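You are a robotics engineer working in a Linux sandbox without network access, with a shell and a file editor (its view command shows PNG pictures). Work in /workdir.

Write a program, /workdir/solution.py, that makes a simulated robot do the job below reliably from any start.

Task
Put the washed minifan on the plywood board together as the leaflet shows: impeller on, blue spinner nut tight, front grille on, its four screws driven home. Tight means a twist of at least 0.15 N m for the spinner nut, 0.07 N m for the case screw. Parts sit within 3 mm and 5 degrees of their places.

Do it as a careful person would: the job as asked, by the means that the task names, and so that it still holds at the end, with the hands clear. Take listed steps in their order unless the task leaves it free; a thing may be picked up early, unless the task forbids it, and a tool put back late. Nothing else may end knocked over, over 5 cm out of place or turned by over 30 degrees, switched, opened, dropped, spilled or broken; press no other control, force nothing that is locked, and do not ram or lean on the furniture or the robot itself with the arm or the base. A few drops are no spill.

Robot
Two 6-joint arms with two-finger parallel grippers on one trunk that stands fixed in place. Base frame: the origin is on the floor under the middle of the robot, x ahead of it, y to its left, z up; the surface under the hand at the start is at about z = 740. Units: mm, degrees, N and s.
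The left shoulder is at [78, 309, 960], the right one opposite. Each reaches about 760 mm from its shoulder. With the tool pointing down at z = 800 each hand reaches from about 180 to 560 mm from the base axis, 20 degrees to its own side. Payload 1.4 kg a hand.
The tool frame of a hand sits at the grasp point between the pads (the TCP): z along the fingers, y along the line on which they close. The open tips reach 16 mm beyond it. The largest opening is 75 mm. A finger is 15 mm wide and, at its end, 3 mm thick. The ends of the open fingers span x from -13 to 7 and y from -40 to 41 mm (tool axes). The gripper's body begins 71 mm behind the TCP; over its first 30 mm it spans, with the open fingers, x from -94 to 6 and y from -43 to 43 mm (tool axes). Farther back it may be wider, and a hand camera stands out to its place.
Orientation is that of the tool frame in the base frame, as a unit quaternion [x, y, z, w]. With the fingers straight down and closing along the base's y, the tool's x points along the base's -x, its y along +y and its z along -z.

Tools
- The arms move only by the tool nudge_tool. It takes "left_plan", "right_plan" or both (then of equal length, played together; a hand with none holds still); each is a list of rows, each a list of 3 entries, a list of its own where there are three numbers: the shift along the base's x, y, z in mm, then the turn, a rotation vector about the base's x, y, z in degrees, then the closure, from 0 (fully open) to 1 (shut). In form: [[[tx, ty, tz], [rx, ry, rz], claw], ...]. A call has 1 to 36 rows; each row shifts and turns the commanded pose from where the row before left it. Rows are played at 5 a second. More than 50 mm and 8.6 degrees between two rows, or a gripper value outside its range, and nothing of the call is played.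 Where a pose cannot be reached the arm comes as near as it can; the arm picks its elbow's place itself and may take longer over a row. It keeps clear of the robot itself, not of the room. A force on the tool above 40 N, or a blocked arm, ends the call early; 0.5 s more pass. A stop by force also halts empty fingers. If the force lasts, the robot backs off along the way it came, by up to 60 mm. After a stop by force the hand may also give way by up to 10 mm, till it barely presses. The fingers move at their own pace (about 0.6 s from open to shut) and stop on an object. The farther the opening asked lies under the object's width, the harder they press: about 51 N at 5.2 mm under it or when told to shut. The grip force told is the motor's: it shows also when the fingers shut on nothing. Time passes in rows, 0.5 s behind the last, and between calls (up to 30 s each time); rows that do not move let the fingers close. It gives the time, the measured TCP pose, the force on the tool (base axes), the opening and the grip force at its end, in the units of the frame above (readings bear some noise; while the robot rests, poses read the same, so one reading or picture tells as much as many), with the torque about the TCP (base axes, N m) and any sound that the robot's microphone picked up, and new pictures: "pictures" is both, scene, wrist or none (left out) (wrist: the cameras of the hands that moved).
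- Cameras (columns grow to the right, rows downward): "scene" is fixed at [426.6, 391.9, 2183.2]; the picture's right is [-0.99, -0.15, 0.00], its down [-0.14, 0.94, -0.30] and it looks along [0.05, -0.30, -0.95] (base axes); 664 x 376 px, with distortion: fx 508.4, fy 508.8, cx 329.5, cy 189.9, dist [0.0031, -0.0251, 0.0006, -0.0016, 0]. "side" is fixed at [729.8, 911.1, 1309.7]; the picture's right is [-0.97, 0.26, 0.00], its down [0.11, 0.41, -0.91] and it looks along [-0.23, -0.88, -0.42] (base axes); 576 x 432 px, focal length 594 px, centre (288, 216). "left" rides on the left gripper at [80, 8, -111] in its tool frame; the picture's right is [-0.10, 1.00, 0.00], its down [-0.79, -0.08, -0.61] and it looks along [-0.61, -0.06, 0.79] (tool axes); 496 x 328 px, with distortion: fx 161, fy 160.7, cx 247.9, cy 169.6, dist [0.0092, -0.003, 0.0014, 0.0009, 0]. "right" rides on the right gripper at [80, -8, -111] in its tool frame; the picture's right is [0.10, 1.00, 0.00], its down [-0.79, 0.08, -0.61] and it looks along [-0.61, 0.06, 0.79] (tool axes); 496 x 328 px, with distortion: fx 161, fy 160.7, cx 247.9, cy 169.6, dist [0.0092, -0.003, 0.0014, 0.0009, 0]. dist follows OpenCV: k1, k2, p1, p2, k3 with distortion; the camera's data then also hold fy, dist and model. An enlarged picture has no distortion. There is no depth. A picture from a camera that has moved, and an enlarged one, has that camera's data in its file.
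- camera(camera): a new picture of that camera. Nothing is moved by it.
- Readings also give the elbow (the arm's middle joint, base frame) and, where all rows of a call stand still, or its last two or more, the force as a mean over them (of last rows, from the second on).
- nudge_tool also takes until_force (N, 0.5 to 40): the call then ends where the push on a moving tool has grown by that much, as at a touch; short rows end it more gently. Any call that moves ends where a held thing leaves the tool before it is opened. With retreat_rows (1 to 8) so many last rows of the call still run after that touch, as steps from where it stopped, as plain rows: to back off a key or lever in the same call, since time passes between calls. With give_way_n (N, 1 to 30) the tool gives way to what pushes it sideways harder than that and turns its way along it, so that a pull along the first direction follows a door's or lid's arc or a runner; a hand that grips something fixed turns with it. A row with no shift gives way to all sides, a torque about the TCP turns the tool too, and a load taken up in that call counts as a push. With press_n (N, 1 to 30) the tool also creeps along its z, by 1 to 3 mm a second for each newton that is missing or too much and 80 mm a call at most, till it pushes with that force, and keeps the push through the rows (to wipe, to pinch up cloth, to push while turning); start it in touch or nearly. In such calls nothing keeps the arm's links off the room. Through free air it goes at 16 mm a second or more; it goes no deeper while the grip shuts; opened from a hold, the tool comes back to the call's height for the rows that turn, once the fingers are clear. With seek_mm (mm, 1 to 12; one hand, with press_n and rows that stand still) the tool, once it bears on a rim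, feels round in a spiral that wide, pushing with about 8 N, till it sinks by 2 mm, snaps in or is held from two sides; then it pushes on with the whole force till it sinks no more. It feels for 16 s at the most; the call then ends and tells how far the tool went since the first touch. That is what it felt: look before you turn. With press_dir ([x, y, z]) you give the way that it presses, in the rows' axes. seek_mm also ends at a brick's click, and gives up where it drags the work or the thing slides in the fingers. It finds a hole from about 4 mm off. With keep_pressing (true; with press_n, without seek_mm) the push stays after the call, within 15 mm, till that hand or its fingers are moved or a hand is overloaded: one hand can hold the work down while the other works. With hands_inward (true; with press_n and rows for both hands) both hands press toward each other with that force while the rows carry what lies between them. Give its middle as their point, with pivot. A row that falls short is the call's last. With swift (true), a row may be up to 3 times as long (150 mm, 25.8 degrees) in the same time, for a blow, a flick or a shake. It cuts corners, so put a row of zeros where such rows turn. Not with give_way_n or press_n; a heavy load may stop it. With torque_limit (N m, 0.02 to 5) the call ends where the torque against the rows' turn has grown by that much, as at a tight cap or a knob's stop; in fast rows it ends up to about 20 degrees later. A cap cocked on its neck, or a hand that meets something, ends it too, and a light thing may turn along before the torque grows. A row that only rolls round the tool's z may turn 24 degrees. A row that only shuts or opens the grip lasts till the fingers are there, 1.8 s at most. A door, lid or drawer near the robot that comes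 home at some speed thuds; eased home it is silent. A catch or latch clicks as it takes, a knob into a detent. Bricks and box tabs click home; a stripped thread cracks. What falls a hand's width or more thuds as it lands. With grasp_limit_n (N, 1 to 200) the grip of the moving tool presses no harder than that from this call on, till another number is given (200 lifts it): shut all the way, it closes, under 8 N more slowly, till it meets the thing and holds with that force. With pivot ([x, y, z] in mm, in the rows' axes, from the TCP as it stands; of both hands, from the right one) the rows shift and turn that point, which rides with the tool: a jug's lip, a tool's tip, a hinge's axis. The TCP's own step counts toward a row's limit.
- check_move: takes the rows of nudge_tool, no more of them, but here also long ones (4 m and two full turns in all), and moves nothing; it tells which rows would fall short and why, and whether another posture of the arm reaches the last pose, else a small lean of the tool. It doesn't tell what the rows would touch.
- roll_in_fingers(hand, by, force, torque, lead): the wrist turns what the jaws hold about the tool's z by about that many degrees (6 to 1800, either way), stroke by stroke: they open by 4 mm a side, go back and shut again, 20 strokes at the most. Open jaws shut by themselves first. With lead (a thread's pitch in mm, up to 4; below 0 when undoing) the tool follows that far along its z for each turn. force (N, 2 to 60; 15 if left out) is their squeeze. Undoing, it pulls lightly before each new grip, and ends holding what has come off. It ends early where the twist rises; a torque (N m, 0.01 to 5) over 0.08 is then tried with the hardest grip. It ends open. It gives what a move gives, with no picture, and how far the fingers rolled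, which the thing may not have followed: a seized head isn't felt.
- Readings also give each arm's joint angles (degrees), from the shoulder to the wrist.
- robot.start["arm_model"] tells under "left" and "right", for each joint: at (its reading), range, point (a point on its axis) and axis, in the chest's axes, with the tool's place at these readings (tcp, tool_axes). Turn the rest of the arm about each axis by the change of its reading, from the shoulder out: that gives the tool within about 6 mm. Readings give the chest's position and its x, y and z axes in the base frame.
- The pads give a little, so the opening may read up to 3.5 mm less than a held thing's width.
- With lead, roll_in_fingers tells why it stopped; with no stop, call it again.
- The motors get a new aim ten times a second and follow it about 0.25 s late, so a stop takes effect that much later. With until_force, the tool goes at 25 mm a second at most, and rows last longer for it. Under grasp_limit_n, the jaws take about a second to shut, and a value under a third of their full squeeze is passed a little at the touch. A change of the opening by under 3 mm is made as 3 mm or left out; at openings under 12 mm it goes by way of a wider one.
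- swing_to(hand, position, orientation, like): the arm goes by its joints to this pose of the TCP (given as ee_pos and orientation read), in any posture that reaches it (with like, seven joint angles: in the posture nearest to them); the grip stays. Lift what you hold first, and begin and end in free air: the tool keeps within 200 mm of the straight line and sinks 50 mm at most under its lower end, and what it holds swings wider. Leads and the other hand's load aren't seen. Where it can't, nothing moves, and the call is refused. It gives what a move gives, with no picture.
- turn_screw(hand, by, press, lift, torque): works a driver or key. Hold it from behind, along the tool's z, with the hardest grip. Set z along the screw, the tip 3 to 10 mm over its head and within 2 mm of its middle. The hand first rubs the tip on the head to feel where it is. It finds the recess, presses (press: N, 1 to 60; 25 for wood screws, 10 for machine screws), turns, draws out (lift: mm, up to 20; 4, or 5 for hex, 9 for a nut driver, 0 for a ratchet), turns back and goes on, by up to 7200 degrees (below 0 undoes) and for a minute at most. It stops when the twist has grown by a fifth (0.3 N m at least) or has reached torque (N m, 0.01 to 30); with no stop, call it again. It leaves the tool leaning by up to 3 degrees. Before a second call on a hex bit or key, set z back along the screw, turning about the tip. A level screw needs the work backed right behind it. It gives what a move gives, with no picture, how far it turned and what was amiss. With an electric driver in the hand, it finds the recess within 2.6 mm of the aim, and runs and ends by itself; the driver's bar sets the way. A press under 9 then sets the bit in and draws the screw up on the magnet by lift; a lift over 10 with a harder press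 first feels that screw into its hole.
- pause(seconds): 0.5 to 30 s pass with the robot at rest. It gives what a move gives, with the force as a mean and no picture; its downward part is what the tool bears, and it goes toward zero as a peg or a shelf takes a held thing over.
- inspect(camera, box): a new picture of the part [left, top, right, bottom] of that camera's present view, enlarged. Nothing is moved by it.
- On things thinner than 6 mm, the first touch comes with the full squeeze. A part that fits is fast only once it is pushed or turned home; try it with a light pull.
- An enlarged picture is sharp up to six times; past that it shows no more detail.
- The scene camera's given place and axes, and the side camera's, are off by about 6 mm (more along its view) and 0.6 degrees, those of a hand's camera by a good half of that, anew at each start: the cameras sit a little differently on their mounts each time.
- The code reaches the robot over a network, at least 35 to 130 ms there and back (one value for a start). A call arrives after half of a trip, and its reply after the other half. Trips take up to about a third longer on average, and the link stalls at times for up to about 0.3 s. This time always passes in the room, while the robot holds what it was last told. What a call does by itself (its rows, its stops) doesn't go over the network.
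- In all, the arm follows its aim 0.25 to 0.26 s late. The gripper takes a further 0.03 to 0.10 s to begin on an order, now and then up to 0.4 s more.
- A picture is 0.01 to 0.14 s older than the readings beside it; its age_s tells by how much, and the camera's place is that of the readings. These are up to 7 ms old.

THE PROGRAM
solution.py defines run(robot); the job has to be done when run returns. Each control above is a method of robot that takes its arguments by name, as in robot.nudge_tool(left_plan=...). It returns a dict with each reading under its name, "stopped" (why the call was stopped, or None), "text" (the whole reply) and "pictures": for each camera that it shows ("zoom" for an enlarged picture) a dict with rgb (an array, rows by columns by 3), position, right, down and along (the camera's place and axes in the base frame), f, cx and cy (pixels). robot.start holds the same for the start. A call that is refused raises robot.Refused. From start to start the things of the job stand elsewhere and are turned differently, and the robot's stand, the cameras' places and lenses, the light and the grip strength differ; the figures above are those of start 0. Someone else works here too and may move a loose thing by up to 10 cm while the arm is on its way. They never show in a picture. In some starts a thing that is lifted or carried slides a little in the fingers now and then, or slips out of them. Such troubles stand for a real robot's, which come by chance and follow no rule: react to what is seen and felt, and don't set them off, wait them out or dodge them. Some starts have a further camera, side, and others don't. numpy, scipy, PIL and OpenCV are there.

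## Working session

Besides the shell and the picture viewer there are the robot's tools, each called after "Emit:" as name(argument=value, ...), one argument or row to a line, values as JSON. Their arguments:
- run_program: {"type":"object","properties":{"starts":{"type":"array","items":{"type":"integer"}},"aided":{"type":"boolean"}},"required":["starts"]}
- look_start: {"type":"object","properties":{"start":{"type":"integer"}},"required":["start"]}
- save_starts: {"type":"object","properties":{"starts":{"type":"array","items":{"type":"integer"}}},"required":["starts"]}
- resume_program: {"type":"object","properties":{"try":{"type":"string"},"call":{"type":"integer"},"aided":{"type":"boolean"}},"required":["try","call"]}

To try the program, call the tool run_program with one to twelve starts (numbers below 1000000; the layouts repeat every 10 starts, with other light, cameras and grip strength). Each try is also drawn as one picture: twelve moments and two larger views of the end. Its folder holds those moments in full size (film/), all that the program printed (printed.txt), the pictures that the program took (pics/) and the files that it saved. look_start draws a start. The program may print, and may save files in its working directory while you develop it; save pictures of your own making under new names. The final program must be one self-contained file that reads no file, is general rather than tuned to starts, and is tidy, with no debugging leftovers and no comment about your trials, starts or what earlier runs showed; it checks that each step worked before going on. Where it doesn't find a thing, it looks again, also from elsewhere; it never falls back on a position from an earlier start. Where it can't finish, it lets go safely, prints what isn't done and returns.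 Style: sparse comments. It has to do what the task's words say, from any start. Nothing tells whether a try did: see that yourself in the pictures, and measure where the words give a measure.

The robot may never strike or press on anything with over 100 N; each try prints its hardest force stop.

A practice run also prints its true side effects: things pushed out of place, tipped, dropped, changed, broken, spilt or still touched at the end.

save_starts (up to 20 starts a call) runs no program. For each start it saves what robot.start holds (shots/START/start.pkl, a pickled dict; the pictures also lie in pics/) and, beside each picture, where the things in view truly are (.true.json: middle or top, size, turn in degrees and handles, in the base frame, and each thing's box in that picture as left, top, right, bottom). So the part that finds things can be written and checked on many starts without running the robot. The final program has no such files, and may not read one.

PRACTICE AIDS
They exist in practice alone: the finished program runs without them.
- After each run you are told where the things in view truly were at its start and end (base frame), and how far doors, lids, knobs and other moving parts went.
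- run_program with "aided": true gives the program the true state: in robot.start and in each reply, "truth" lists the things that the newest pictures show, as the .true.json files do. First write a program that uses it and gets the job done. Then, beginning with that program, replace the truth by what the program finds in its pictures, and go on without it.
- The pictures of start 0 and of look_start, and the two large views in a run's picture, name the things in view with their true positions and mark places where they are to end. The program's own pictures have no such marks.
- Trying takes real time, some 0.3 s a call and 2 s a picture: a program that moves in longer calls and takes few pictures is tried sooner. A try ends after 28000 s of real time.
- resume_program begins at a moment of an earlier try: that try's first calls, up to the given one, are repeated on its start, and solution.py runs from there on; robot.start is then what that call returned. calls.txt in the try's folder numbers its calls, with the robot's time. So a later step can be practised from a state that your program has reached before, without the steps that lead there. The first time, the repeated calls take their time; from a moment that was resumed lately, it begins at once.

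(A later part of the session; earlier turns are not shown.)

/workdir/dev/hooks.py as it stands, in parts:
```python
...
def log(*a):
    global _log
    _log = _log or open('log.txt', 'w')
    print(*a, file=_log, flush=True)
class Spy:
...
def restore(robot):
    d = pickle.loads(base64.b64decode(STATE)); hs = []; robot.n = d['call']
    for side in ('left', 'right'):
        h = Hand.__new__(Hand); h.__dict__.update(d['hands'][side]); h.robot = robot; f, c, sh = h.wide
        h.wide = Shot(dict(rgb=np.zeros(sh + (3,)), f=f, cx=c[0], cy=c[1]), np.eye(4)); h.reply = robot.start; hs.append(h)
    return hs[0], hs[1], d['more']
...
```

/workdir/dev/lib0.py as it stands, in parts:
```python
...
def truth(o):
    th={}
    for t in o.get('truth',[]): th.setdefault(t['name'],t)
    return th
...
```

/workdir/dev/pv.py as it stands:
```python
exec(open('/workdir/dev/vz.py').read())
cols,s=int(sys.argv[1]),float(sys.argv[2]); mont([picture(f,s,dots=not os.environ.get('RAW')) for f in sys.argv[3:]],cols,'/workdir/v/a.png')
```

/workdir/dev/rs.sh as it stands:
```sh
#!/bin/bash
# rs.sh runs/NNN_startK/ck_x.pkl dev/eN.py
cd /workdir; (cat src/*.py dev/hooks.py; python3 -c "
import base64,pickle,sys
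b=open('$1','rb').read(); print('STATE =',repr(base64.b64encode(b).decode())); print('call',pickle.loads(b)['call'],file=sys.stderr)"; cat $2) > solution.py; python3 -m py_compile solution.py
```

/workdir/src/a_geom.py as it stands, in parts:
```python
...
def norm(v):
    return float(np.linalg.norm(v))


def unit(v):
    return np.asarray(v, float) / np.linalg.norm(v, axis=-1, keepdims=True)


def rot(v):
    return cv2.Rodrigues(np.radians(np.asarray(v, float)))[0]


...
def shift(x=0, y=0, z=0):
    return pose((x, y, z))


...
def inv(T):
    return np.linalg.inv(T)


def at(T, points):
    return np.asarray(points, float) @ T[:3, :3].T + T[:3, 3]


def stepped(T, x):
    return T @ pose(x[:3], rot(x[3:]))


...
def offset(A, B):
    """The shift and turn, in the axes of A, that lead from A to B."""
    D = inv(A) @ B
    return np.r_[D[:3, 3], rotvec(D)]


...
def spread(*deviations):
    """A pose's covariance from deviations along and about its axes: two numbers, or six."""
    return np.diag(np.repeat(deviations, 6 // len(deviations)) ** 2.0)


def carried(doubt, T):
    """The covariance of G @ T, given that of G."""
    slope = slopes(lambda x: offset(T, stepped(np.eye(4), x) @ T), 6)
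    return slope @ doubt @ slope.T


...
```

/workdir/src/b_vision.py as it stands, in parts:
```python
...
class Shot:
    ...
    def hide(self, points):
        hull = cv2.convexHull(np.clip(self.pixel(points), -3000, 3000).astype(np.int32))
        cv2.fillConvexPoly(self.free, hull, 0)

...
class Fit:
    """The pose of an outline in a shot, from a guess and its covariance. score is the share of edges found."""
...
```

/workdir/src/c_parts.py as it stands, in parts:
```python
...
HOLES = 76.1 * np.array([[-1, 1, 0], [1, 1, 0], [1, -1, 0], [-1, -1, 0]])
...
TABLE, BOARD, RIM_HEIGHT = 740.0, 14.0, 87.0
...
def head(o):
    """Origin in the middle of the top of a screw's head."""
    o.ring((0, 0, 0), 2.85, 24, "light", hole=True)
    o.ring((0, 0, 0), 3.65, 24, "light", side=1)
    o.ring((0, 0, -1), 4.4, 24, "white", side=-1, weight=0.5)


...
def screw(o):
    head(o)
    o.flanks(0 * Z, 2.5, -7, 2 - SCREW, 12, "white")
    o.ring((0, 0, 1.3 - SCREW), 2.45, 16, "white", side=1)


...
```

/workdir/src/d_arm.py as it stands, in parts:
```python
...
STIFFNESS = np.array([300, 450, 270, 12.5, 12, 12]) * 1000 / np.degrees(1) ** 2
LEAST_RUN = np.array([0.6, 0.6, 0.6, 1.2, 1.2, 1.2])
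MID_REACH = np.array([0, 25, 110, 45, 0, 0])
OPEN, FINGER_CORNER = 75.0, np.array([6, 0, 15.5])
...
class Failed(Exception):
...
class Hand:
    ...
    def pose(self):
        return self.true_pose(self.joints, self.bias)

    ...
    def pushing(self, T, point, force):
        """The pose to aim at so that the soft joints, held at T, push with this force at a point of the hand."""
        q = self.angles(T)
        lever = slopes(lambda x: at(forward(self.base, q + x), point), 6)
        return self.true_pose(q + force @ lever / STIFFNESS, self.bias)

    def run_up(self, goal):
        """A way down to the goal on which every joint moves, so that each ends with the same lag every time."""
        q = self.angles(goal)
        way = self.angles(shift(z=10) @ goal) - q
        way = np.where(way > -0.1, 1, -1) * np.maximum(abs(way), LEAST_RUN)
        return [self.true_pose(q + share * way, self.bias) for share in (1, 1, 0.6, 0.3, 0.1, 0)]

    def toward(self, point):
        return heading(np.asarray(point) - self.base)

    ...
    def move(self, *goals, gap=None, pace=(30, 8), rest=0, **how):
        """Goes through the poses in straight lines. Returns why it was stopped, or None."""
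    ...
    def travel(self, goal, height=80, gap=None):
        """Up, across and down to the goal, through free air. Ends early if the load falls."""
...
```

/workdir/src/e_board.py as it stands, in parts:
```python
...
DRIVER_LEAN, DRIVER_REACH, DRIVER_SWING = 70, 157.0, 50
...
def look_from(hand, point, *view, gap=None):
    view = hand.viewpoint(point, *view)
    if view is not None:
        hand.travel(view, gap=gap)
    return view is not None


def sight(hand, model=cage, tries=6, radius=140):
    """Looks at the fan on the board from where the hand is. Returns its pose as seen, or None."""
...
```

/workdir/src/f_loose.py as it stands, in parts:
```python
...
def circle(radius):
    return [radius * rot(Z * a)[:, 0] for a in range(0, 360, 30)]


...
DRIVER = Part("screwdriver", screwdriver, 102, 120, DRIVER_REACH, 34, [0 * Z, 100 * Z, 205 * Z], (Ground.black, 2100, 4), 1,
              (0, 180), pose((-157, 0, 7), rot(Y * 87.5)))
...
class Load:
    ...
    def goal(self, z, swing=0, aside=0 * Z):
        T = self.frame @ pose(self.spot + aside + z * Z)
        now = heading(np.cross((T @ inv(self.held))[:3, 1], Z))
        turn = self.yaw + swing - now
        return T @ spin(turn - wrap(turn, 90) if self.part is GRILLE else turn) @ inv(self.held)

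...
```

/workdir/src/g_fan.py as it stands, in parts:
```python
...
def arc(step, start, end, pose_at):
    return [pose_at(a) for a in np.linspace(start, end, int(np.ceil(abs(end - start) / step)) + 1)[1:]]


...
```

View /workdir/v/a.png

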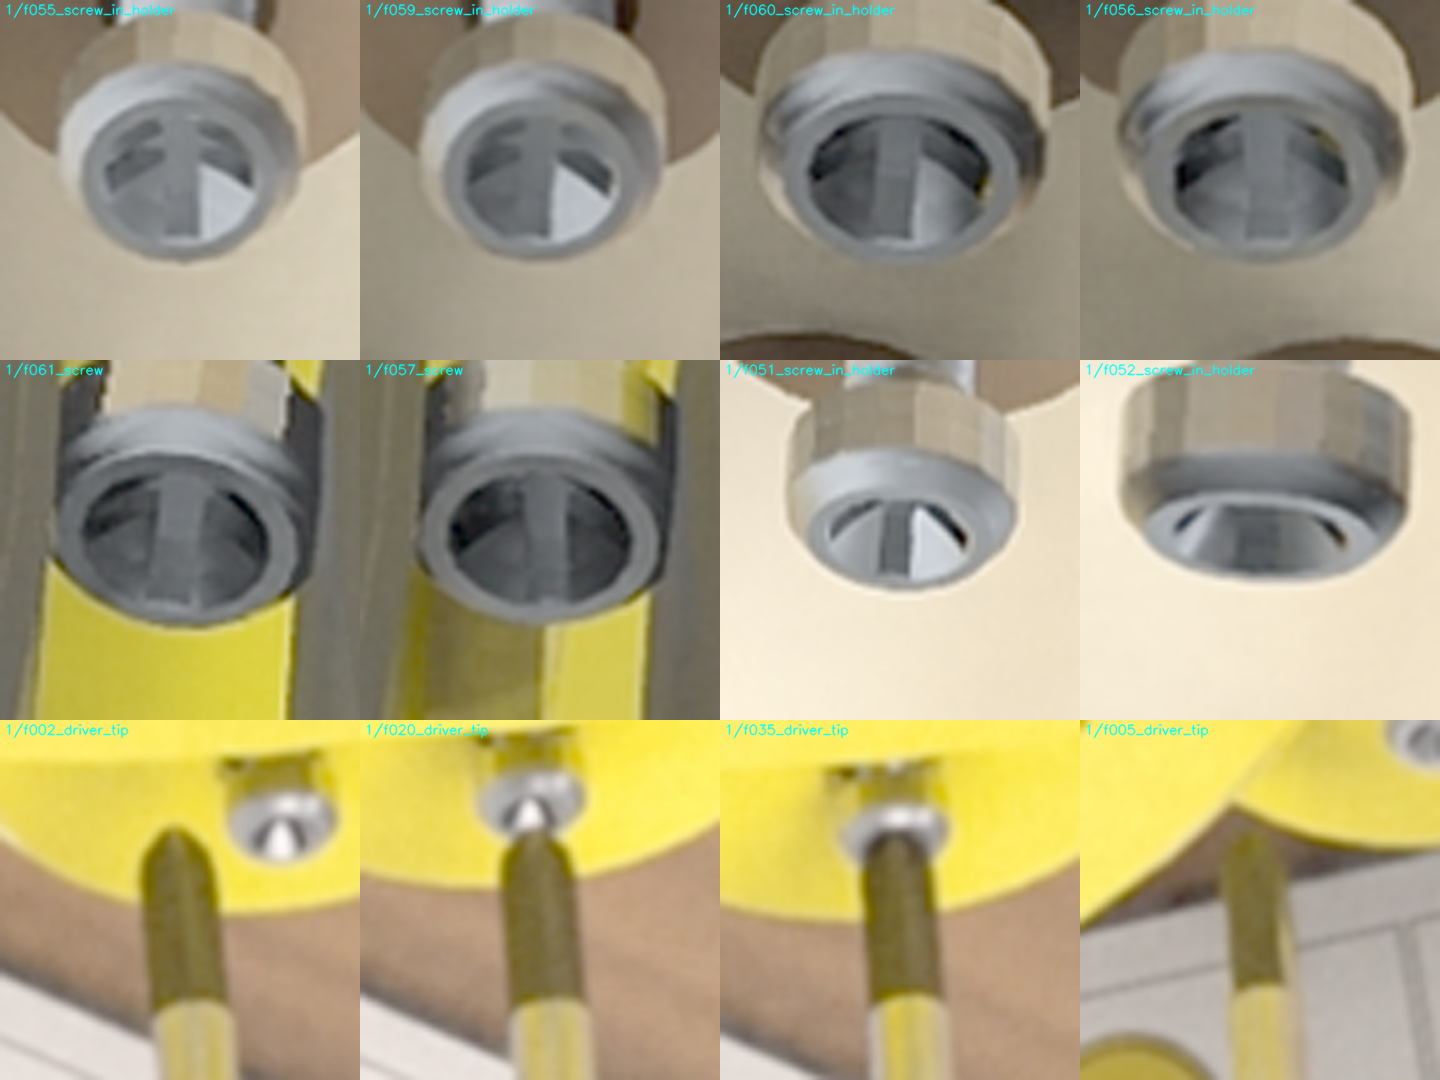

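```bash
cd /workdir && python3 - <<'E'
import re
s=open('src/d_arm.py').read()
a=s.index("    def run_up(self"); b=s.index("    def toward(self")
s=s[:a]+'''    def catch_up(self, share):
        """Takes a share of the joints' present lag into account in all later moves."""
        self.aim = stepped(self.aim, share * offset(self.aim, self.reading))

'''+s[b:]
s=s.replace("LEAST_RUN = np.array([0.6, 0.6, 0.6, 1.2, 1.2, 1.2])\n","")
open('src/d_arm.py','w').write(s)
E
cat > src/i_drive.py <<'E'


# ---------------------------------------------------------------- driving
# The wrist cannot stand over the long driver, so the hand holds it from the side and swings round the screw.

LOOSE, HOVER, PITCH, PUSH, SCREW_TWIST = 14.2, 4.5, 0.7, 10, 0.15
FRONT_VIEWS = (400, 30, 30), (400, 30, 22), (400, 30, 38), (400, 30, 12)
SIDE_VIEWS = (420, 30, -40, 45), (440, 30, -30, 45), (420, 30, -50, 40)


def crossing(rays, points):
    across = [np.eye(3) - np.outer(ray, ray) for ray in rays]
    return np.linalg.solve(sum(across), sum(P @ p for P, p in zip(across, points)))


class Drive(Load):
    """The screwdriver at work on one screw, under the eye of the other hand. Heights are the tip's over the head."""

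    def __init__(self, hand, held, hole, eye):
        super().__init__(hand, DRIVER, held, hole + LOOSE * Z)
        self.eye, self.hole, self.drift = eye, hole, np.zeros(3)

    def tip(self):
        return inv(self.frame) @ self.hand.pose @ self.held

    def sight_tip(self):
        """From where the eye is: its ray, the screw's head and the driver's pose, in the board's frame."""
        shot = self.eye.shot(at(self.seen, self.hole + 60 * Z), 60)
        doubt = carried(spread(4, 4, 3, 2, 2, 0.1), shift(z=-DRIVER_REACH))
        tip = Fit(shot, driver_tip, self.seen @ self.tip(), doubt, 18)
        shot.hide(at(tip.pose, [p + z * Z for p in circle(3.5) for z in (2, 40)]))
        top = Fit(shot, head_on_ear, self.seen @ pose(self.spot), spread(1.5, 1.5, 2, 0.5, 0.5, 0.1), 6)
        if min(top.score, tip.score) < 0.5:
            return None
        top, tip, camera = (inv(self.seen) @ T for T in (top.pose, tip.pose, shot.camera))
        return unit(tip[:3, 3] - camera[:3, 3]), top[:3, 3], tip

    def sight_from(self, views):
        for view in views:
            if look_from(self.eye, at(self.eye.board, self.hole + 40 * Z), *view):
                seen = sight(self.eye, grille)
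                self.seen = self.eye.board if seen is None else seen
                found = self.sight_tip()
                if found:
                    return found
        raise Failed("the screwdriver's tip is not to be seen")

    def regrip(self, way, tilt=np.eye(3)):
        """Takes it that the tip lies this way from the head, and that the driver is tilted so much further."""
        self.held = inv(self.hand.pose) @ self.frame @ pose(self.spot + way, tilt @ self.tip()[:3, :3])

    def aim(self):
        """Measures from two sides how the driver stands over the screw. Returns where the head is."""
        rays, tops, tips = zip(self.sight_from(FRONT_VIEWS), self.sight_from(SIDE_VIEWS))
        axis = unit(np.cross(*(np.cross(ray, T[:3, 2]) for ray, T in zip(rays, tips))))
        self.regrip(crossing(rays, [T[:3, 3] - top for T, top in zip(tips, tops)]),
                    rot(np.degrees(np.cross(self.tip()[:3, 2], axis * np.sign(axis[2])))))
        return crossing(rays, tops) - self.hole

    def hover(self):
        """Brings the tip over the recess: the arm tells its height, and one picture the rest."""
        for _ in range(5):
            ray, top, tip = self.sight_tip() or self.sight_from(SIDE_VIEWS)
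            surprise = tip[:3, 3] - top - self.place()
            self.regrip(self.place() + 0.7 * (surprise - ray * surprise[2] / ray[2]))
            self.hand.catch_up(0.6)
            log('   HOVER', self.place(), 'surprise', surprise - ray * surprise[2] / ray[2])
            if norm(self.place()[:2]) < 1.1:
                return
            self.hand.move(*(self.goal(HOVER + z, 45) for z in (5, 5, 2, 0.5, 0)))

    def pressed(self, T, share=1.0):
        return self.hand.pushing(T, self.held[:3, 3], -share * PUSH * Z)

    def land(self):
        """Sets the tip into the recess and presses on it. Returns how high it then stands."""
        self.hover()
        self.hand.move(self.goal(2, 45), self.goal(0, 45), *(self.pressed(self.goal(-3 * k, 45), k) for k in (0.1, 0.4, 1)))
        return self.place()[2]

    def turn(self, end, **how):
        start, place = self.swing(), self.place()
        turned = lambda a: rot(Z * (a - start)) @ place + self.drift * (start - a) / 90
        stopped = self.hand.move(*arc(7.6, start, end, lambda a: self.pressed(self.goal(0, a, turned(a)))), pace=(30, 8.5), **how)
        if start - self.swing() > 20 and not stopped:
            self.drift += np.clip(self.place() - turned(self.swing()), -2, 2) * 0.7
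        log('   turn %.1f' % self.swing(), self.place(), 'drift', self.drift, 'M', self.hand.moment, 'Fz', self.hand.force[2], stopped)
        return stopped

    def lift(self):
        swing, place = self.swing(), self.place()
        self.hand.move(self.pressed(self.goal(0, swing, place), 0.4), self.goal(2, swing, place), self.goal(9, swing, place),
                       *arc(19, swing - 1, 45, lambda a: self.goal(12, a)), *(self.goal(HOVER + z, 45) for z in (5, 2, 0.5, 0)),
                       pace=(50, 20), swift=True)
E
cat > dev/e24.py <<'E'
def screw_truth(robot,p,cam=True):
    if cam: robot.camera(camera='left')
    th=truth(robot.last); ts=[t for t in th.get('case screw',[]) if norm((np.array(t['centre'])-p)[:2])<25]
    return [(t['centre'],t['yaw'],t['tilt']) for t in ts],[(t['centre'],t['tilt']) for t in th.get('cross screwdriver',[])]
def work(robot,d,limit):
    h=d.hand; P=at(h.board,d.hole); n=0; snug=False
    for rnd in range(7):
        log('TOP',d.aim(),d.place(),screw_truth(robot,P,False)); level=None
        h.move(*(d.goal(HOVER+z,45) for z in (7,5,2,.5,0)))
        for stroke in range(7):
            _st=d.sight_tip
            def st():
                r=_st(); log('   truth',screw_truth(robot,P,False)); return r
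            d.sight_tip=st; z=d.land(); del d.sight_tip
            log('STROKE',n,d.place(),'level',level,'M',h.moment,h.force[2])
            if level is not None and not -1.8<z-level<1.3: d.lift(); break
            level=z if level is None else (level+z)/2
            for end in () if snug else (-45,) if n else (15,-15,-45):
                if d.turn(end,torque_limit=.12) or h.twist>.11: snug=True; break
            if snug:
                top=0
                for a in np.arange(d.swing()-1,-50,-3):
                    d.turn(a,rest=2); top=max(top,h.twist)
                    if top>.1: log('     ',screw_truth(robot,P))
                    if h.twist>limit or top>.15 and h.twist<top-.12: d.lift(); log('DONE',d.aim(),screw_truth(robot,P,False)); return
                snug=top>.1
            n+=1; d.spot=d.spot-PITCH/4*Z; d.lift()
            if n>30: return
def run(robot):
    robot=Spy(robot); L,R,more=restore(robot); h=R; held=more['held']
    for hole,limit in ((HOLES[2],.9),):
        d=Drive(R,held,hole,L)
        h.travel(d.goal(16,45),-RIM_HEIGHT); work(robot,d,limit); held=d.held
E
dev/rs.sh runs/025_start1/ck_driver.pkl dev/e24.py
```

```text
call 381
```

Emit:
resume_program(
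  try="025_start1",
  call=381,
  aided=true,
)

```text
start 1: the program ran to its end; ended at 914 s after 241 calls; force stops 0; side effects: wf driver is still touched; picture: runs/031_start1/film.png
truly, at the start (base frame, mm): fan impeller middle [491.0, -222.0, 769.0], turned -138.0 degrees; front grille middle [784.0, 140.0, 773.0], turned -138.0 degrees; spinner nut middle [580.0, 155.0, 763.0], turned 47.0 degrees; case screw middle [417.0, -87.0, 773.0], turned -138.0 degrees; case screw middle [384.0, -49.0, 773.0], turned -138.0 degrees; case screw middle [384.0, -117.0, 773.0], turned -138.0 degrees; case screw middle [350.0, -79.0, 773.0], turned -138.0 degrees; cross screwdriver middle [355.0, -243.0, 769.0], turned -48.0 degrees; motor cage middle [603.0, -33.0, 797.0], turned -138.0 degrees; perfume box middle [146.0, -462.0, 758.0], turned -141.0 degrees; fan board middle [598.0, -26.0, 780.0], turned -138.0 degrees
truly, at the end (base frame, mm): fan impeller middle [517.0, -43.0, 815.0], turned -118.0 degrees; front grille middle [516.0, -43.0, 854.0], turned -138.0 degrees; spinner nut middle [517.0, -43.0, 839.0], turned 64.0 degrees; case screw middle [522.0, 64.0, 846.0], turned -55.0 degrees; case screw middle [514.0, -152.0, 848.0], turned -165.0 degrees; case screw middle [410.0, -38.0, 842.0], turned 114.0 degrees; cross screwdriver middle [408.0, -42.0, 955.0], turned -96.0 degrees; motor cage middle [523.0, -50.0, 797.0], turned -138.0 degrees; fan board middle [517.0, -43.0, 780.0], turned -138.0 degrees
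```

```bash
cd /workdir; grep -v "^    f\|^#" runs/031_start1/log.txt | sed 's/  */ /g; s/\.0,/,/g; s/\.0\]/]/g; s/\([0-9]\.[0-9][0-9]\)[0-9]*/\1/g' | cut -c1-130 | head -230;  grep -i "sound\|crack\|click" runs/031_start1/log.txt | cut -c1-20,170-300 | head
```

```text
TOP [ 1.03 -2.11 17.63] [12.47 5.82 13.62] ([([411, -39, 846], -138, 0)], [([407, -51, 969], 84)])
 truth ([([411, -39, 846], -138, 0)], [([411, -47, 960], 85)])
 HOVER [4.62 3.71 4.77] surprise [0.25 0.81 0. ]
 truth ([([411, -39, 846], -138, 0)], [([410, -44, 960], 86)])
 HOVER [1.75 1.58 3.88] surprise [0.01 1.12 0. ]
 truth ([([411, -39, 846], -138, 0)], [([410, -44, 959], 87)])
 HOVER [0.94 0.8 3.71] surprise [0.08 0.28 0. ]
 truth ([([411, -39, 846], -138, 0)], [([410, -43, 961], 87)])
 HOVER [0.49 0.06 4.93] surprise [-0.21 -0.42 0. ]
STROKE 0 [ 0.99 3.77 -3.54] level None M [-0.13 0.1 0. ] 10.0
 turn 15.9 [ 1.67 2.72 -3.24] drift [-0.7 -0.08 0.21] M [-0.05 0.04 0. ] Fz 11.3 None
 turn -14.2 [ 2.3 0.98 -2.68] drift [-0.9 -0.44 0.55] M [-0.1 0.17 0.04] Fz 11.1 None
 turn -44.2 [ 1.1 -1.71 -1.42] drift [-1.66 -1.33 1.31] M [-0.01 -0.16 0.04] Fz 7.6 None
 truth ([([411, -39, 846], 146, 0)], [([409, -42, 961], 86)])
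 HOVER [0.38 0.08 5.29] surprise [ 0.81 -0.86 0. ]
STROKE 1 [-0.54 2.56 -3.29] level -3.53 M [-0.32 0.12 -0.04] 12.9
 turn -44.1 [-0.6 -0.5 -1.2] drift [-2.72 -1.18 1.87] M [ 0.02 -0.02 0.01] Fz 8.9 None
 truth ([([411, -39, 845], 60, 0)], [([410, -43, 959], 86)])
 HOVER [1.6 0.4 3.8] surprise [2.04 0.68 0. ]
 truth ([([411, -39, 845], 60, 0)], [([411, -43, 960], 86)])
 HOVER [0.43 0.56 5.17] surprise [0.64 1.49 0. ]
STROKE 2 [-0.75 1.04 -3.07] level -3.41 M [-0.31 0.17 -0.04] 12.8
 turn -44.0 [-0.84 0.43 -1.23] drift [-2.15 -0.61 1.87] M [-0.01 0.1 0.07] Fz 8.9 None
 truth ([([411, -39, 845], -23, 0)], [([409, -42, 958], 85)])
 HOVER [2.75 0.08 3.21] surprise [2.9 1.11 0. ]
 truth ([([411, -39, 845], -23, 0)], [([411, -41, 961], 85)])
 HOVER [1.12 0.99 5.34] surprise [0.74 1.37 0. ]
 truth ([([411, -39, 845], -23, 0)], [([411, -39, 961], 85)])
 HOVER [ 0.01 -0.13 5.26] surprise [ 0.27 -0.9 0. ]
STROKE 3 [-0.25 2.14 -3.11] level -3.24 M [-0.35 0.15 -0.03] 12.4
 turn -43.7 [-0.08 -0.67 -2. ] drift [-2.22 -0.87 1.36] M [0.05 0.07 0.01] Fz 9.9 None
 truth ([([410, -39, 845], -89, 0)], [([412, -41, 959], 84)])
 HOVER [0.69 1.62 4.06] surprise [1.53 0.88 0. ]
 truth ([([410, -39, 845], -89, 0)], [([411, -40, 959], 84)])
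 HOVER [0.29 0.25 4.15] surprise [0.46 1.06 0. ]
STROKE 4 [ 1.02 2.91 -3.84] level -3.17 M [-0.34 0.18 -0.09] 13.0
 turn -44.2 [ 0.62 -1.52 -1.87] drift [-2.3 -0.65 1.8 ] M [0.03 0.19 0.05] Fz 11.2 None
 truth ([([410, -39, 845], -178, 0)], [([411, -39, 959], 84)])
 HOVER [ 0.5 -0.26 4.38] surprise [0.63 0.15 0. ]
STROKE 5 [ 0.77 2.63 -3.63] level -3.51 M [-0.4 0.16 -0.09] 12.0
 turn -44.1 [ 0.62 -1.68 -1.65] drift [-2.13 -0.88 1.94] M [0.01 0.12 0.04] Fz 9.7 None
 truth ([([410, -39, 845], 93, 0)], [([411, -39, 959], 84)])
 HOVER [ 0.47 -0.86 4.62] surprise [ 0.49 -0.63 0. ]
STROKE 6 [ 1.34 2.55 -3.65] level -3.57 M [-0.3 0.13 -0.04] 11.6
 turn -44.3 [ 0.68 -1.63 -1.49] drift [-1.98 -0.5 2.11] M [0.04 0.07 0.03] Fz 9.6 None
TOP [-0.57 -0.33 15.57] [0.33 1.1 4.87] ([([410, -39, 845], 3, 0)], [([412, -39, 959], 84)])
 truth ([([410, -39, 845], 3, 0)], [([409, -42, 960], 86)])
 HOVER [0.02 0.04 5.06] surprise [ 0.44 -1.08 0. ]
STROKE 7 [ 1.26 2.58 -4.14] level None M [-0.33 0.19 -0.03] 11.8
 turn -43.8 [ 0.4 -1.73 -2.41] drift [-2.16 -0.53 1.87] M [ 0.05 -0.03 0.07] Fz 7.9 None
 truth ([([410, -39, 845], -85, 0)], [([411, -44, 960], 86)])
 HOVER [0.71 2.28 4.98] surprise [0.25 2.05 0. ]
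 truth ([([410, -39, 845], -85, 0)], [([410, -42, 959], 86)])
 HOVER [0.01 0.4 4.43] surprise [-0.21 0.45 0. ]
STROKE 8 [ 0.85 2. -4.38] level -4.13 M [-0.33 0.16 -0.03] 11.8
 turn -44.2 [ 1.21 0.13 -2.27] drift [-1.24 0.49 2.06] M [-0.01 0.14 0.03] Fz 11.3 None
 truth ([([410, -39, 844], -174, 0)], [([410, -42, 958], 86)])
 HOVER [0.96 0.51 3.94] surprise [ 1.31 -0.23 0. ]
STROKE 9 [ 0.73 3.12 -3.93] level -4.25 M [-0.17 0.07 -0.06] 10.0
 turn -44.0 [ 0.68 -1.62 -2.05] drift [-2.11 -0.53 1.96] M [ 0.04 -0.15 0.03] Fz 8.0 None
 truth ([([410, -39, 844], 93, 0)], [([410, -41, 959], 85)])
 HOVER [0.26 0.07 4.66] surprise [ 0.71 -0.08 0. ]
STROKE 10 [ 0.49 1. -4.15] level -4.09 M [-0.1 0.14 -0.04] 10.5
 turn -43.8 [-0.22 -1.26 -2.29] drift [-1.52 -0.73 1.91] M [0.04 0.12 0.06] Fz 9.5 None
 truth ([([410, -39, 844], 4, 0)], [([410, -42, 958], 85)])
 HOVER [0.79 1.17 4.39] surprise [0.88 0.59 0. ]
 truth ([([410, -39, 844], 4, 0)], [([409, -40, 959], 85)])
 HOVER [ 0.39 -1.71 4.88] surprise [ 0.16 -0.63 0. ]
 truth ([([410, -39, 844], 4, 0)], [([410, -41, 959], 85)])
 HOVER [0.88 0.39 5.35] surprise [0.18 0.31 0. ]
STROKE 11 [ 0.44 1.1 -4.07] level -4.12 M [-0.28 0.08 0.03] 10.3
 turn -43.9 [-0.37 -0.33 -2.07] drift [-1.51 -0.17 2. ] M [0.03 0.2 0.11] Fz 11.3 None
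 truth ([([410, -39, 844], -87, 0)], [([410, -41, 957], 85)])
 HOVER [ 0.99 -0.08 3.53] surprise [0.77 0.7 0. ]
STROKE 12 [ 0.72 2.88 -3.73] level -4.09 M [-0.37 0.16 -0.06] 12.3
 turn -43.8 [ 0.22 -1.55 -1.88] drift [-2.35 -0.69 1.92] M [ 0.03 -0.03 0.06] Fz 8.9 None
 truth ([([410, -39, 844], -177, 0)], [([410, -41, 958], 85)])
 HOVER [0.16 0.14 4.18] surprise [0.54 0.85 0. ]
STROKE 13 [ 1.15 1.35 -3.46] level -3.91 M [-0.22 0.15 -0.03] 12.9
 turn -44.6 [ 0.57 -0.52 -1.72] drift [-1.27 0.22 1.8 ] M [-0.04 -0.02 -0.09] Fz 10.1 None
TOP [-0.37 0.19 14.07] [0.81 0.41 3.88] ([([410, -39, 844], 92, 0)], [([410, -40, 957], 84)])
 truth ([([410, -39, 844], 92, 0)], [([409, -42, 958], 86)])
 HOVER [ 1.01 -0.03 4.24] surprise [ 0.2 0.05 -0. ]
STROKE 14 [ 1.44 2.49 -4.54] level None M [-0.05 0.08 -0.02] 9.8
 turn -44.2 [ 1.2 -2.05 -2.78] drift [-1.32 -0.39 1.79] M [ 0.03 -0.26 0.04] Fz 7.4 None
 truth ([([410, -39, 843], 3, 0)], [([410, -43, 959], 86)])
 HOVER [0.23 0.7 4.99] surprise [0.32 1.46 0. ]
STROKE 15 [ 1. 2.14 -4.36] level -4.54 M [-0.36 0.17 0.02] 12.3
 turn -44.4 [ 1.32 -0.59 -2.97] drift [-0.99 0.14 1.53] M [-0.01 0.01 0.05] Fz 7.9 None
 truth ([([410, -39, 843], -87, 0)], [([410, -42, 958], 86)])
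 HOVER [-0.32 0.87 4.74] surprise [0.59 1.25 0. ]
STROKE 16 [ 1.22 3.71 -4.34] level -4.45 M [-0.15 0.1 -0.05] 10.0
 turn -44.0 [ 1.71 -0.36 -2.71] drift [-1.74 0.57 1.61] M [0.01 0.18 0.03] Fz 11.0 None
 truth ([([410, -39, 843], -177, 0)], [([409, -42, 957], 85)])
 HOVER [1.07 1.42 3.44] surprise [0.7 0.64 0. ]
 truth ([([410, -39, 843], -177, 0)], [([409, -41, 958], 85)])
 HOVER [0.58 0.04 4.96] surprise [ 0.36 -0.02 0. ]
STROKE 17 [ 0.32 2.14 -4.07] level -4.39 M [-0.37 0.14 -0.01] 11.7
 turn -44.0 [ 1.59 -0.17 -2.51] drift [-0.93 0.24 1.6 ] M [0. 0.01 0.04] Fz 8.3 None
 truth ([([410, -39, 843], 91, 0)], [([409, -41, 958], 85)])
 HOVER [ 0.88 -0.08 4.62] surprise [ 0.94 -0.76 0. ]
STROKE 18 [ 0.65 1.52 -4.22] level -4.23 M [-0.38 0.15 -0.04] 12.6
 turn -44.4 [ 0.52 -1.73 -2.57] drift [-0.99 -0.69 1.65] M [0.04 0.01 0.06] Fz 9.1 None
 truth ([([410, -39, 843], 2, 0)], [([409, -40, 958], 85)])
 HOVER [ 0.78 -0.38 4.96] surprise [1.07 0.91 0. ]
STROKE 19 [ 1.05 2.3 -4.23] level -4.22 M [-0.49 0.16 -0.07] 11.7
 turn -44.4 [ 1.3 -2.01 -2.39] drift [-1.02 -0.91 1.8 ] M [0. 0.05 0.06] Fz 9.6 None
 truth ([([410, -39, 842], -88, 0)], [([410, -40, 956], 84)])
 HOVER [0.58 0.53 4.25] surprise [0.14 0.03 0. ]
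STROKE 20 [ 0.97 2.78 -4.03] level -4.23 M [-0.41 0.15 -0.08] 11.6
 turn -44.1 [ 0.89 -2.32 -2.15] drift [-1.66 -1.28 1.88] M [ 0.03 -0.12 0.05] Fz 7.9 None
TOP [-0.44 -0.43 13.04] [ 0.86 -0.81 5.67] ([([410, -39, 842], -178, 0)], [([409, -40, 958], 85)])
 truth ([([410, -39, 842], -178, 0)], [([409, -41, 956], 86)])
 HOVER [-0.04 -0.38 4.51] surprise [ 0.15 -0.96 0. ]
STROKE 21 [ 0.96 0.78 -3.86] level None M [-0.03 0.06 0. ] 9.0
 turn -44.3 [-0.28 -2.11 -1.55] drift [-1.26 -1.21 2.19] M [ 0.03 -0.06 0.01] Fz 9.5 None
 truth ([([410, -39, 842], 91, 0)], [([409, -43, 956], 86)])
 HOVER [ 0.54 -0.26 5.12] surprise [-0.03 1.3 0. ]
STROKE 22 [ 0.49 0.95 -3.68] level -3.85 M [-0.37 0.14 -0.04] 10.8
 turn -44.0 [ 0.4 -1.96 -1.59] drift [-0.78 -1.41 2.14] M [-0.01 -0.04 0.06] Fz 8.6 None
 truth ([([410, -39, 842], 2, 0)], [([409, -42, 956], 86)])
 HOVER [ 0.44 -0.02 5.17] surprise [0.31 0.32 0. ]
STROKE 23 [ 1.04 2.54 -3.49] level -3.76 M [-0.29 0.11 -0.05] 12.2
 turn -44.3 [ 1.17 -2.2 -1.54] drift [-1.21 -1.29 2.03] M [ 0.06 -0.29 0.02] Fz 7.8 None
 truth ([([410, -39, 842], -89, 0)], [([409, -42, 956], 86)])
 HOVER [ 0.31 -0.3 4.74] surprise [0.33 0.08 0. ]
STROKE 24 [ 0.64 1.29 -3.3 ] level -3.63 M [-0.33 0.14 -0.03] 11.5
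 turn -21.1 [-1.77 0.34 0.74] drift [-1.21 -1.29 2.03] M [ 0.08 0.02 -0.03] Fz 0.0 stopped in row 11 (right hand): the torque grew
 turn -21.7 [ 2.57 1.15 -2.52] drift [-1.21 -1.29 2.03] M [-0.03 0.03 0.03] Fz 10.6 None
 turn -24.6 [ 2.98 0.28 -3.16] drift [-1.21 -1.29 2.03] M [-0.01 0.02 0.01] Fz 11.8 None
 turn -27.4 [ 3.05 0.98 -3.15] drift [-1.21 -1.29 2.03] M [-0.04 0.22 0.09] Fz 12.9 None
 turn -30.3 [ 2.61 0.39 -2.92] drift [-1.21 -1.29 2.03] M [-0.05 0.16 0.13] Fz 12.8 None
 ([([410, -39, 842], -164, 0)], [([406, -40, 950], 86)])
 turn -33.3 [ 2.61 -0.36 -2.68] drift [-1.21 -1.29 2.03] M [-0.01 0.07 0.11] Fz 11.1 None
 ([([410, -39, 842], -167, 0)], [([406, -40, 950], 87)])
 turn -36.4 [ 2.33 -1.07 -2.43] drift [-1.21 -1.29 2.03] M [-0.01 0.06 0.09] Fz 11.9 None
 ([([410, -39, 842], -170, 0)], [([406, -40, 950], 86)])
 turn -39.4 [ 2.24 -1.67 -2.44] drift [-1.21 -1.29 2.03] M [-0.03 -0.05 0.1 ] Fz 10.5 None
 ([([410, -39, 842], -174, 0)], [([406, -39, 950], 86)])
 turn -42.7 [ 2.15 -1.76 -2.31] drift [-1.21 -1.29 2.03] M [-0.03 -0.01 0.12] Fz 11.0 None
 ([([410, -39, 842], -177, 0)], [([406, -39, 950], 86)])
 turn -45.8 [ 2.14 -1.87 -2.24] drift [-1.21 -1.29 2.03] M [-0.01 -0.1 0.13] Fz 11.2 None
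 ([([410, -39, 842], 180, 0)], [([406, -39, 950], 86)])
 turn -48.8 [ 2.14 -1.6 -2.11] drift [-1.21 -1.29 2.03] M [-0.03 -0.15 0.14] Fz 10.9 None
 ([([410, -39, 842], 177, 0)], [([406, -39, 950], 86)])
 truth ([([409, -39, 842], 177, 0)], [([408, -46, 952], 84)])
 HOVER [5.58 3.2 0.73] surprise [-0.7 1.01 0. ]
 truth ([([409, -39, 842], 177, 0)], [([409, -43, 954], 85)])
 HOVER [1.66 1.71 2.77] surprise [-0.35 0.92 0. ]
 truth ([([409, -39, 842], 177, 0)], [([408, -43, 955], 85)])
 HOVER [1.57 1.24 4.01] surprise [-0.03 0.15 0. ]
 truth ([([409, -39, 842], 177, 0)], [([408, -41, 954], 86)])
 HOVER [ 0.47 -0.44 3.37] surprise [ 0.12 -0.9 0. ]
STROKE 25 [ 0.14 0.75 -3.32] level -3.46 M [-0.37 0.11 0.01] 11.1
 turn 44.0 [-0.12 0.41 -3.29] drift [-1.21 -1.29 2.03] M [-0.26 0.17 0.01] Fz 12.4 None
 turn 41.0 [ 0.05 0.07 -3.32] drift [-1.21 -1.29 2.03] M [-0.24 0.11 0.03] Fz 10.2 None
 turn 38.6 [-0.11 -0.08 -3.21] drift [-1.21 -1.29 2.03] M [-0.25 0.11 0.13] Fz 12.2 None
 ([([409, -39, 842], 175, 0)], [([407, -41, 950], 86)])
 turn 35.6 [-0.28 -0.01 -3.18] drift [-1.21 -1.29 2.03] M [-0.26 0.15 0.12] Fz 11.4 None
 ([([409, -39, 842], 172, 0)], [([407, -41, 950], 86)])
 turn 33.0 [-1.1 -0.67 -3.03] drift [-1.21 -1.29 2.03] M [-0.25 0.11 0.12] Fz 12.1 None
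 ([([410, -38, 842], 169, 0)], [([407, -41, 950], 87)])
 turn 30.4 [-1.04 -0.81 -3.23] drift [-1.21 -1.29 2.03] M [-0.4 0.17 0.24] Fz 12.2 None
 ([([410, -37, 842], 167, 0)], [([407, -40, 950], 86)])
 turn 27.1 [-1.33 -0.68 -3.06] drift [-1.21 -1.29 2.03] M [-0.3 0.16 0.18] Fz 11.6 None
 ([([410, -37, 842], 163, 0)], [([406, -39, 950], 86)])
 turn 24.4 [-1.19 -0.52 -2.97] drift [-1.21 -1.29 2.03] M [-0.26 0.11 0.27] Fz 11.3 None
 ([([410, -37, 842], 160, 0)], [([406, -39, 950], 87)])
 turn 21.5 [-1.3 -0.37 -3.07] drift [-1.21 -1.29 2.03] M [-0.35 0.18 0.26] Fz 12.1 None
 ([([410, -37, 842], 158, 0)], [([406, -39, 950], 87)])
 turn 19.0 [-1.33 -0.2 -3.06] drift [-1.21 -1.29 2.03] M [-0.17 0.11 0.24] Fz 10.3 None
 ([([410, -37, 842], 155, 0)], [([406, -39, 950], 87)])
 turn 15.9 [-1.03 0.42 -2.84] drift [-1.21 -1.29 2.03] M [-0.12 0.06 0.33] Fz 9.9 None
 ([([410, -37, 842], 152, 0)], [([406, -38, 950], 86)])
 turn 13.1 [-0.52 0.67 -2.99] drift [-1.21 -1.29 2.03] M [-0.15 0.08 0.32] Fz 12.1 None
 ([([410, -37, 842], 149, 0)], [([406, -38, 950], 86)])
 turn 10.1 [-0.63 1.04 -2.89] drift [-1.21 -1.29 2.03] M [-0.1 0.03 0.39] Fz 9.8 None
 ([([410, -37, 842], 146, 0)], [([406, -38, 950], 87)])
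 turn 7.2 [-0.11 1.1 -3.33] drift [-1.21 -1.29 2.03] M [-0.13 -0.02 0.37] Fz 9.3 None
 ([([410, -37, 842], 144, 0)], [([406, -38, 950], 86)])
 turn 4.3 [ 0.03 1.62 -3.27] drift [-1.21 -1.29 2.03] M [-0.17 0.05 0.43] Fz 11.1 None
 ([([410, -37, 842], 141, 0)], [([405, -37, 950], 87)])
 turn 1.6 [ 0.1 1.78 -2.95] drift [-1.21 -1.29 2.03] M [-0.12 0.07 0.42] Fz 10.1 None
 ([([410, -37, 842], 138, 0)], [([405, -37, 950], 87)])
 turn -1.4 [ 0.47 2.31 -2.93] drift [-1.21 -1.29 2.03] M [-0.12 0.05 0.48] Fz 10.3 None
 ([([410, -37, 842], 135, 0)], [([405, -37, 950], 87)])
 turn -4.0 [ 0.54 1.78 -2.88] drift [-1.21 -1.29 2.03] M [ 0.17 -0.34 0.47] Fz 5.6 None
 ([([410, -37, 842], 132, 0)], [([406, -37, 950], 87)])
 turn -7.1 [ 0.55 1.67 -2.89] drift [-1.21 -1.29 2.03] M [ 0.08 -0.21 0.51] Fz 8.7 None
 ([([410, -37, 842], 129, 0)], [([406, -37, 950], 87)])
 turn -10.3 [ 0.48 0.65 -2.67] drift [-1.21 -1.29 2.03] M [-0.01 -0.22 0.49] Fz 8.1 None
 ([([410, -37, 842], 126, 0)], [([406, -36, 950], 86)])
 turn -13.1 [ 0.47 0.43 -2.39] drift [-1.21 -1.29 2.03] M [ 0.06 -0.27 0.5 ] Fz 7.5 None
 ([([410, -37, 842], 123, 0)], [([405, -36, 950], 87)])
 turn -16.2 [ 1.39 0.53 -2.44] drift [-1.21 -1.29 2.03] M [ 0.09 -0.39 0.49] Fz 6.1 None
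 ([([410, -37, 842], 120, 0)], [([406, -36, 950], 86)])
 turn -18.9 [ 0.91 0.34 -2.16] drift [-1.21 -1.29 2.03] M [ 0.02 -0.42 0.56] Fz 7.2 None
 ([([410, -37, 842], 117, 0)], [([406, -36, 950], 87)])
 turn -22.6 [ 0.55 0.15 -1.9 ] drift [-1.21 -1.29 2.03] M [-0.01 -0.29 0.39] Fz 7.6 None
 ([([410, -37, 842], 114, 0)], [([406, -36, 950], 87)])
DONE [-0.8 0.74 12.04] ([([410, -38, 842], 114, 0)], [([408, -42, 955], 85)])
```

```bash
cd /workdir && grep -l "left the tool" runs/*/log.txt; for f in $(grep -l "left the tool" runs/*/log.txt); do grep -B3 "left the tool" $f | grep "^#" | sed 's/  */ /g' | cut -c1-230; echo; done | head -30; for d in runs/02[0-5]_*; do echo $d $(ls $d | grep -c "_grille.pkl"); done | tr '\n' ' '; grep -h "TRUE case screw\|TRUE front" runs/02[0-5]*/log.txt | awk '$6+0>830' | sort | uniq | head -40
```

```text
runs/014_start4/log.txt
runs/020_start2/log.txt
runs/023_start2/log.txt
#23 travel t28.1 r at [ 180.16 -127.49 -27.42] err [0.3 0.7 0.55] [-0.08 0.3 -0.25] F [-2.1 -1. -0.3] M [0.01, 0.02, 0.0] gap 38.0 0.1 
#24 slide_board t30.1 r at [ 179.14 -128. -67.99] err [0.85 1.76 0.06] [-0.08 0.3 -0.25] F [ 0.3 -0.1 0. ] M [-0.04, -0.01, -0.02] gap 38.0 0.1 
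#25 slide_board t31.6 r at [ 171.43 -126.16 -67.78] err [0. 0. 0.] [-0. 0. 0.] F [0.1 0.1 0.3] M [0.01, -0.03, -0.01] gap 0.0 40.9 stopped in row 1 (right hand): the held thing left the tool; the commanded pose is now the measured

#53 pick t90.9 l at [-254.12 -2.21 -43.38] err [-0.93 -0.28 -0.36] [0.08 0.19 0.01] F [-0.9 0.1 0.1] M [-0.02, 0.03, -0.01] gap 66.0 0.1 
#54 settle t91.7 l at [-253.75 -0.65 -43.18] err [ 0.67 -0.28 -0.16] [0.08 0.19 0.01] F [-2.5 0. 0. ] M [-0.03, -0.02, 0.04] gap 66.0 0.1 
#55 pick t93.5 l at [-254.41 -0.81 -43.58] err [ 0.37 0.32 -0.56] [0.08 0.19 0.01] F [-0.4 -0.8 -0.3] M [0.04, -0.04, 0.03] gap 41.0 34.1 
#56 pick t95.2 l at [-253.61 -0.19 -19.23] err [0. 0. 0.] [0. 0. 0.] F [ 2.4 0.4 -1.2] M [0.0, 0.03, 0.02] gap 25.8 0.0 stopped in row 6 (left hand): the held thing left the tool; the commanded pose is now the measured one stopped

#160 take t224.1 r at [ 219.81 -129.62 -49.17] err [ 0.48 0.16 -0.92] [0.24 0.22 0.01] F [-0.5 -0.5 0.1] M [0.0, 0.01, -0.02] gap 7.8 43.4 
#161 take t225.8 r at [ 219.36 -130.16 -25.87] err [-0.54 0.23 -1.75] [0.34 0.24 0.03] F [ 0.3 0.6 -1.2] M [-0.03, -0.06, -0.07] gap 7.8 43.2 
#162 travel t227.5 r at [ 212.59 -123.28 112.02] err [0. 0. 0.] [ 0. -0. 0.] F [-0.5 -1.2 -0.1] M [-0.01, 0.0, 0.04] gap 0.3 0.1 stopped in row 6 (right hand): the held thing left the tool; the commanded pose is now the measured o

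runs/020_start0 9 runs/020_start2 13 runs/020_start3 9 runs/020_start4 9 runs/020_start7 9 runs/020_start9 9 runs/021_start2 2 runs/022_start2 0 runs/023_start2 4 runs/024_start2 5 runs/025_start0 0 runs/025_start1 13 runs/025_start2 0 runs/025_start3 0 runs/025_start4 0 runs/025_start5 0 runs/025_start6 0 runs/025_start7 0 runs/025_start8 0 runs/025_start9 0       TRUE case screw [392.0, 29.0, 846.0] -14.0 0 [837.0, 855.0]
      TRUE case screw [392.0, 29.0, 846.0] -44.0 0 [837.0, 855.0]
      TRUE case screw [392.0, 30.0, 846.0] -14.0 0 [837.0, 855.0]
      TRUE case screw [411.0, -39.0, 846.0] -138.0 0 [837.0, 855.0]
      TRUE case screw [426.0, -119.0, 846.0] -34.0 0 [837.0, 855.0]
      TRUE case screw [516.0, -151.0, 848.0] -165.0 0 [839.0, 858.0]
      TRUE case screw [518.0, -153.0, 848.0] -164.0 1 [839.0, 858.0]
      TRUE case screw [522.0, 65.0, 846.0] -54.0 0 [837.0, 855.0]
      TRUE case screw [523.0, 64.0, 846.0] -54.0 0 [837.0, 855.0]
      TRUE case screw [538.0, 62.0, 857.0] -52.0 2 [847.0, 866.0]
      TRUE case screw [539.0, 62.0, 857.0] -52.0 2 [847.0, 866.0]
      TRUE case screw [540.0, 62.0, 856.0] -52.0 2 [846.0, 865.0]
      TRUE case screw [540.0, 63.0, 846.0] -43.0 0 [837.0, 855.0]
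      TRUE case screw [540.0, 63.0, 846.0] -49.0 0 [837.0, 855.0]
      TRUE case screw [540.0, 64.0, 846.0] -42.0 0 [837.0, 855.0]
      TRUE case screw [540.0, 64.0, 846.0] -43.0 0 [837.0, 855.0]
      TRUE case screw [540.0, 64.0, 846.0] -49.0 0 [837.0, 855.0]
      TRUE case screw [547.0, 68.0, 850.0] 113.0 78 [842.0, 858.0]
      TRUE case screw [574.0, -84.0, 846.0] -63.0 0 [837.0, 855.0]
      TRUE case screw [574.0, -84.0, 846.0] 31.0 0 [837.0, 855.0]
      TRUE case screw [574.0, -85.0, 846.0] 30.0 0 [837.0, 855.0]
      TRUE case screw [575.0, -85.0, 846.0] -63.0 0 [837.0, 855.0]
      TRUE case screw [624.0, -47.0, 846.0] -145.0 0 [837.0, 855.0]
      TRUE case screw [625.0, -47.0, 846.0] -145.0 0 [837.0, 855.0]
      TRUE case screw [625.0, -48.0, 846.0] -145.0 0 [837.0, 855.0]
      TRUE case screw [625.0, -49.0, 846.0] -146.0 0 [837.0, 855.0]
      TRUE front grille [481.0, -53.0, 882.0] -95.0 0 [862.0, 902.0]
      TRUE front grille [482.0, -29.0, 884.0] -77.0 0 [864.0, 904.0]
      TRUE front grille [483.0, -27.0, 854.0] -77.0 0 [834.0, 873.0]
      TRUE front grille [483.0, -28.0, 854.0] -77.0 0 [834.0, 873.0]
      TRUE front grille [484.0, -27.0, 854.0] -77.0 0 [834.0, 873.0]
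      TRUE front grille [484.0, -28.0, 854.0] -77.0 0 [834.0, 873.0]
      TRUE front grille [485.0, -8.0, 885.0] -136.0 1 [864.0, 906.0]
      TRUE front grille [485.0, -9.0, 854.0] -135.0 0 [834.0, 873.0]
      TRUE front grille [488.0, -40.0, 854.0] -93.0 0 [834.0, 873.0]
      TRUE front grille [488.0, -40.0, 854.0] -93.0 1 [834.0, 875.0]
      TRUE front grille [495.0, -74.0, 887.0] -102.0 0 [867.0, 907.0]
      TRUE front grille [497.0, -72.0, 854.0] -102.0 0 [834.0, 873.0]
      TRUE front grille [508.0, -80.0, 886.0] -137.0 0 [865.0, 906.0]
      TRUE front grille [509.0, -82.0, 854.0] -137.0 0 [834.0, 873.0]
```

```bash
cd /workdir && ls runs/025_start1 | grep "grille.pkl" | tr '\n' ' '; python3 dev/pv.py 3 1 runs/025_start1/f04[456]_grille.pkl runs/025_start1/f05[04]_grille.pkl runs/031_start1/f004_grille.pkl runs/031_start1/f001_grille.pkl
```

```text
ck_grille.pkl f038_grille.pkl f039_grille.pkl f040_grille.pkl f041_grille.pkl f042_grille.pkl f043_grille.pkl f045_grille.pkl f046_grille.pkl f050_grille.pkl f054_grille.pkl f058_grille.pkl f062_grille.pkl 
```

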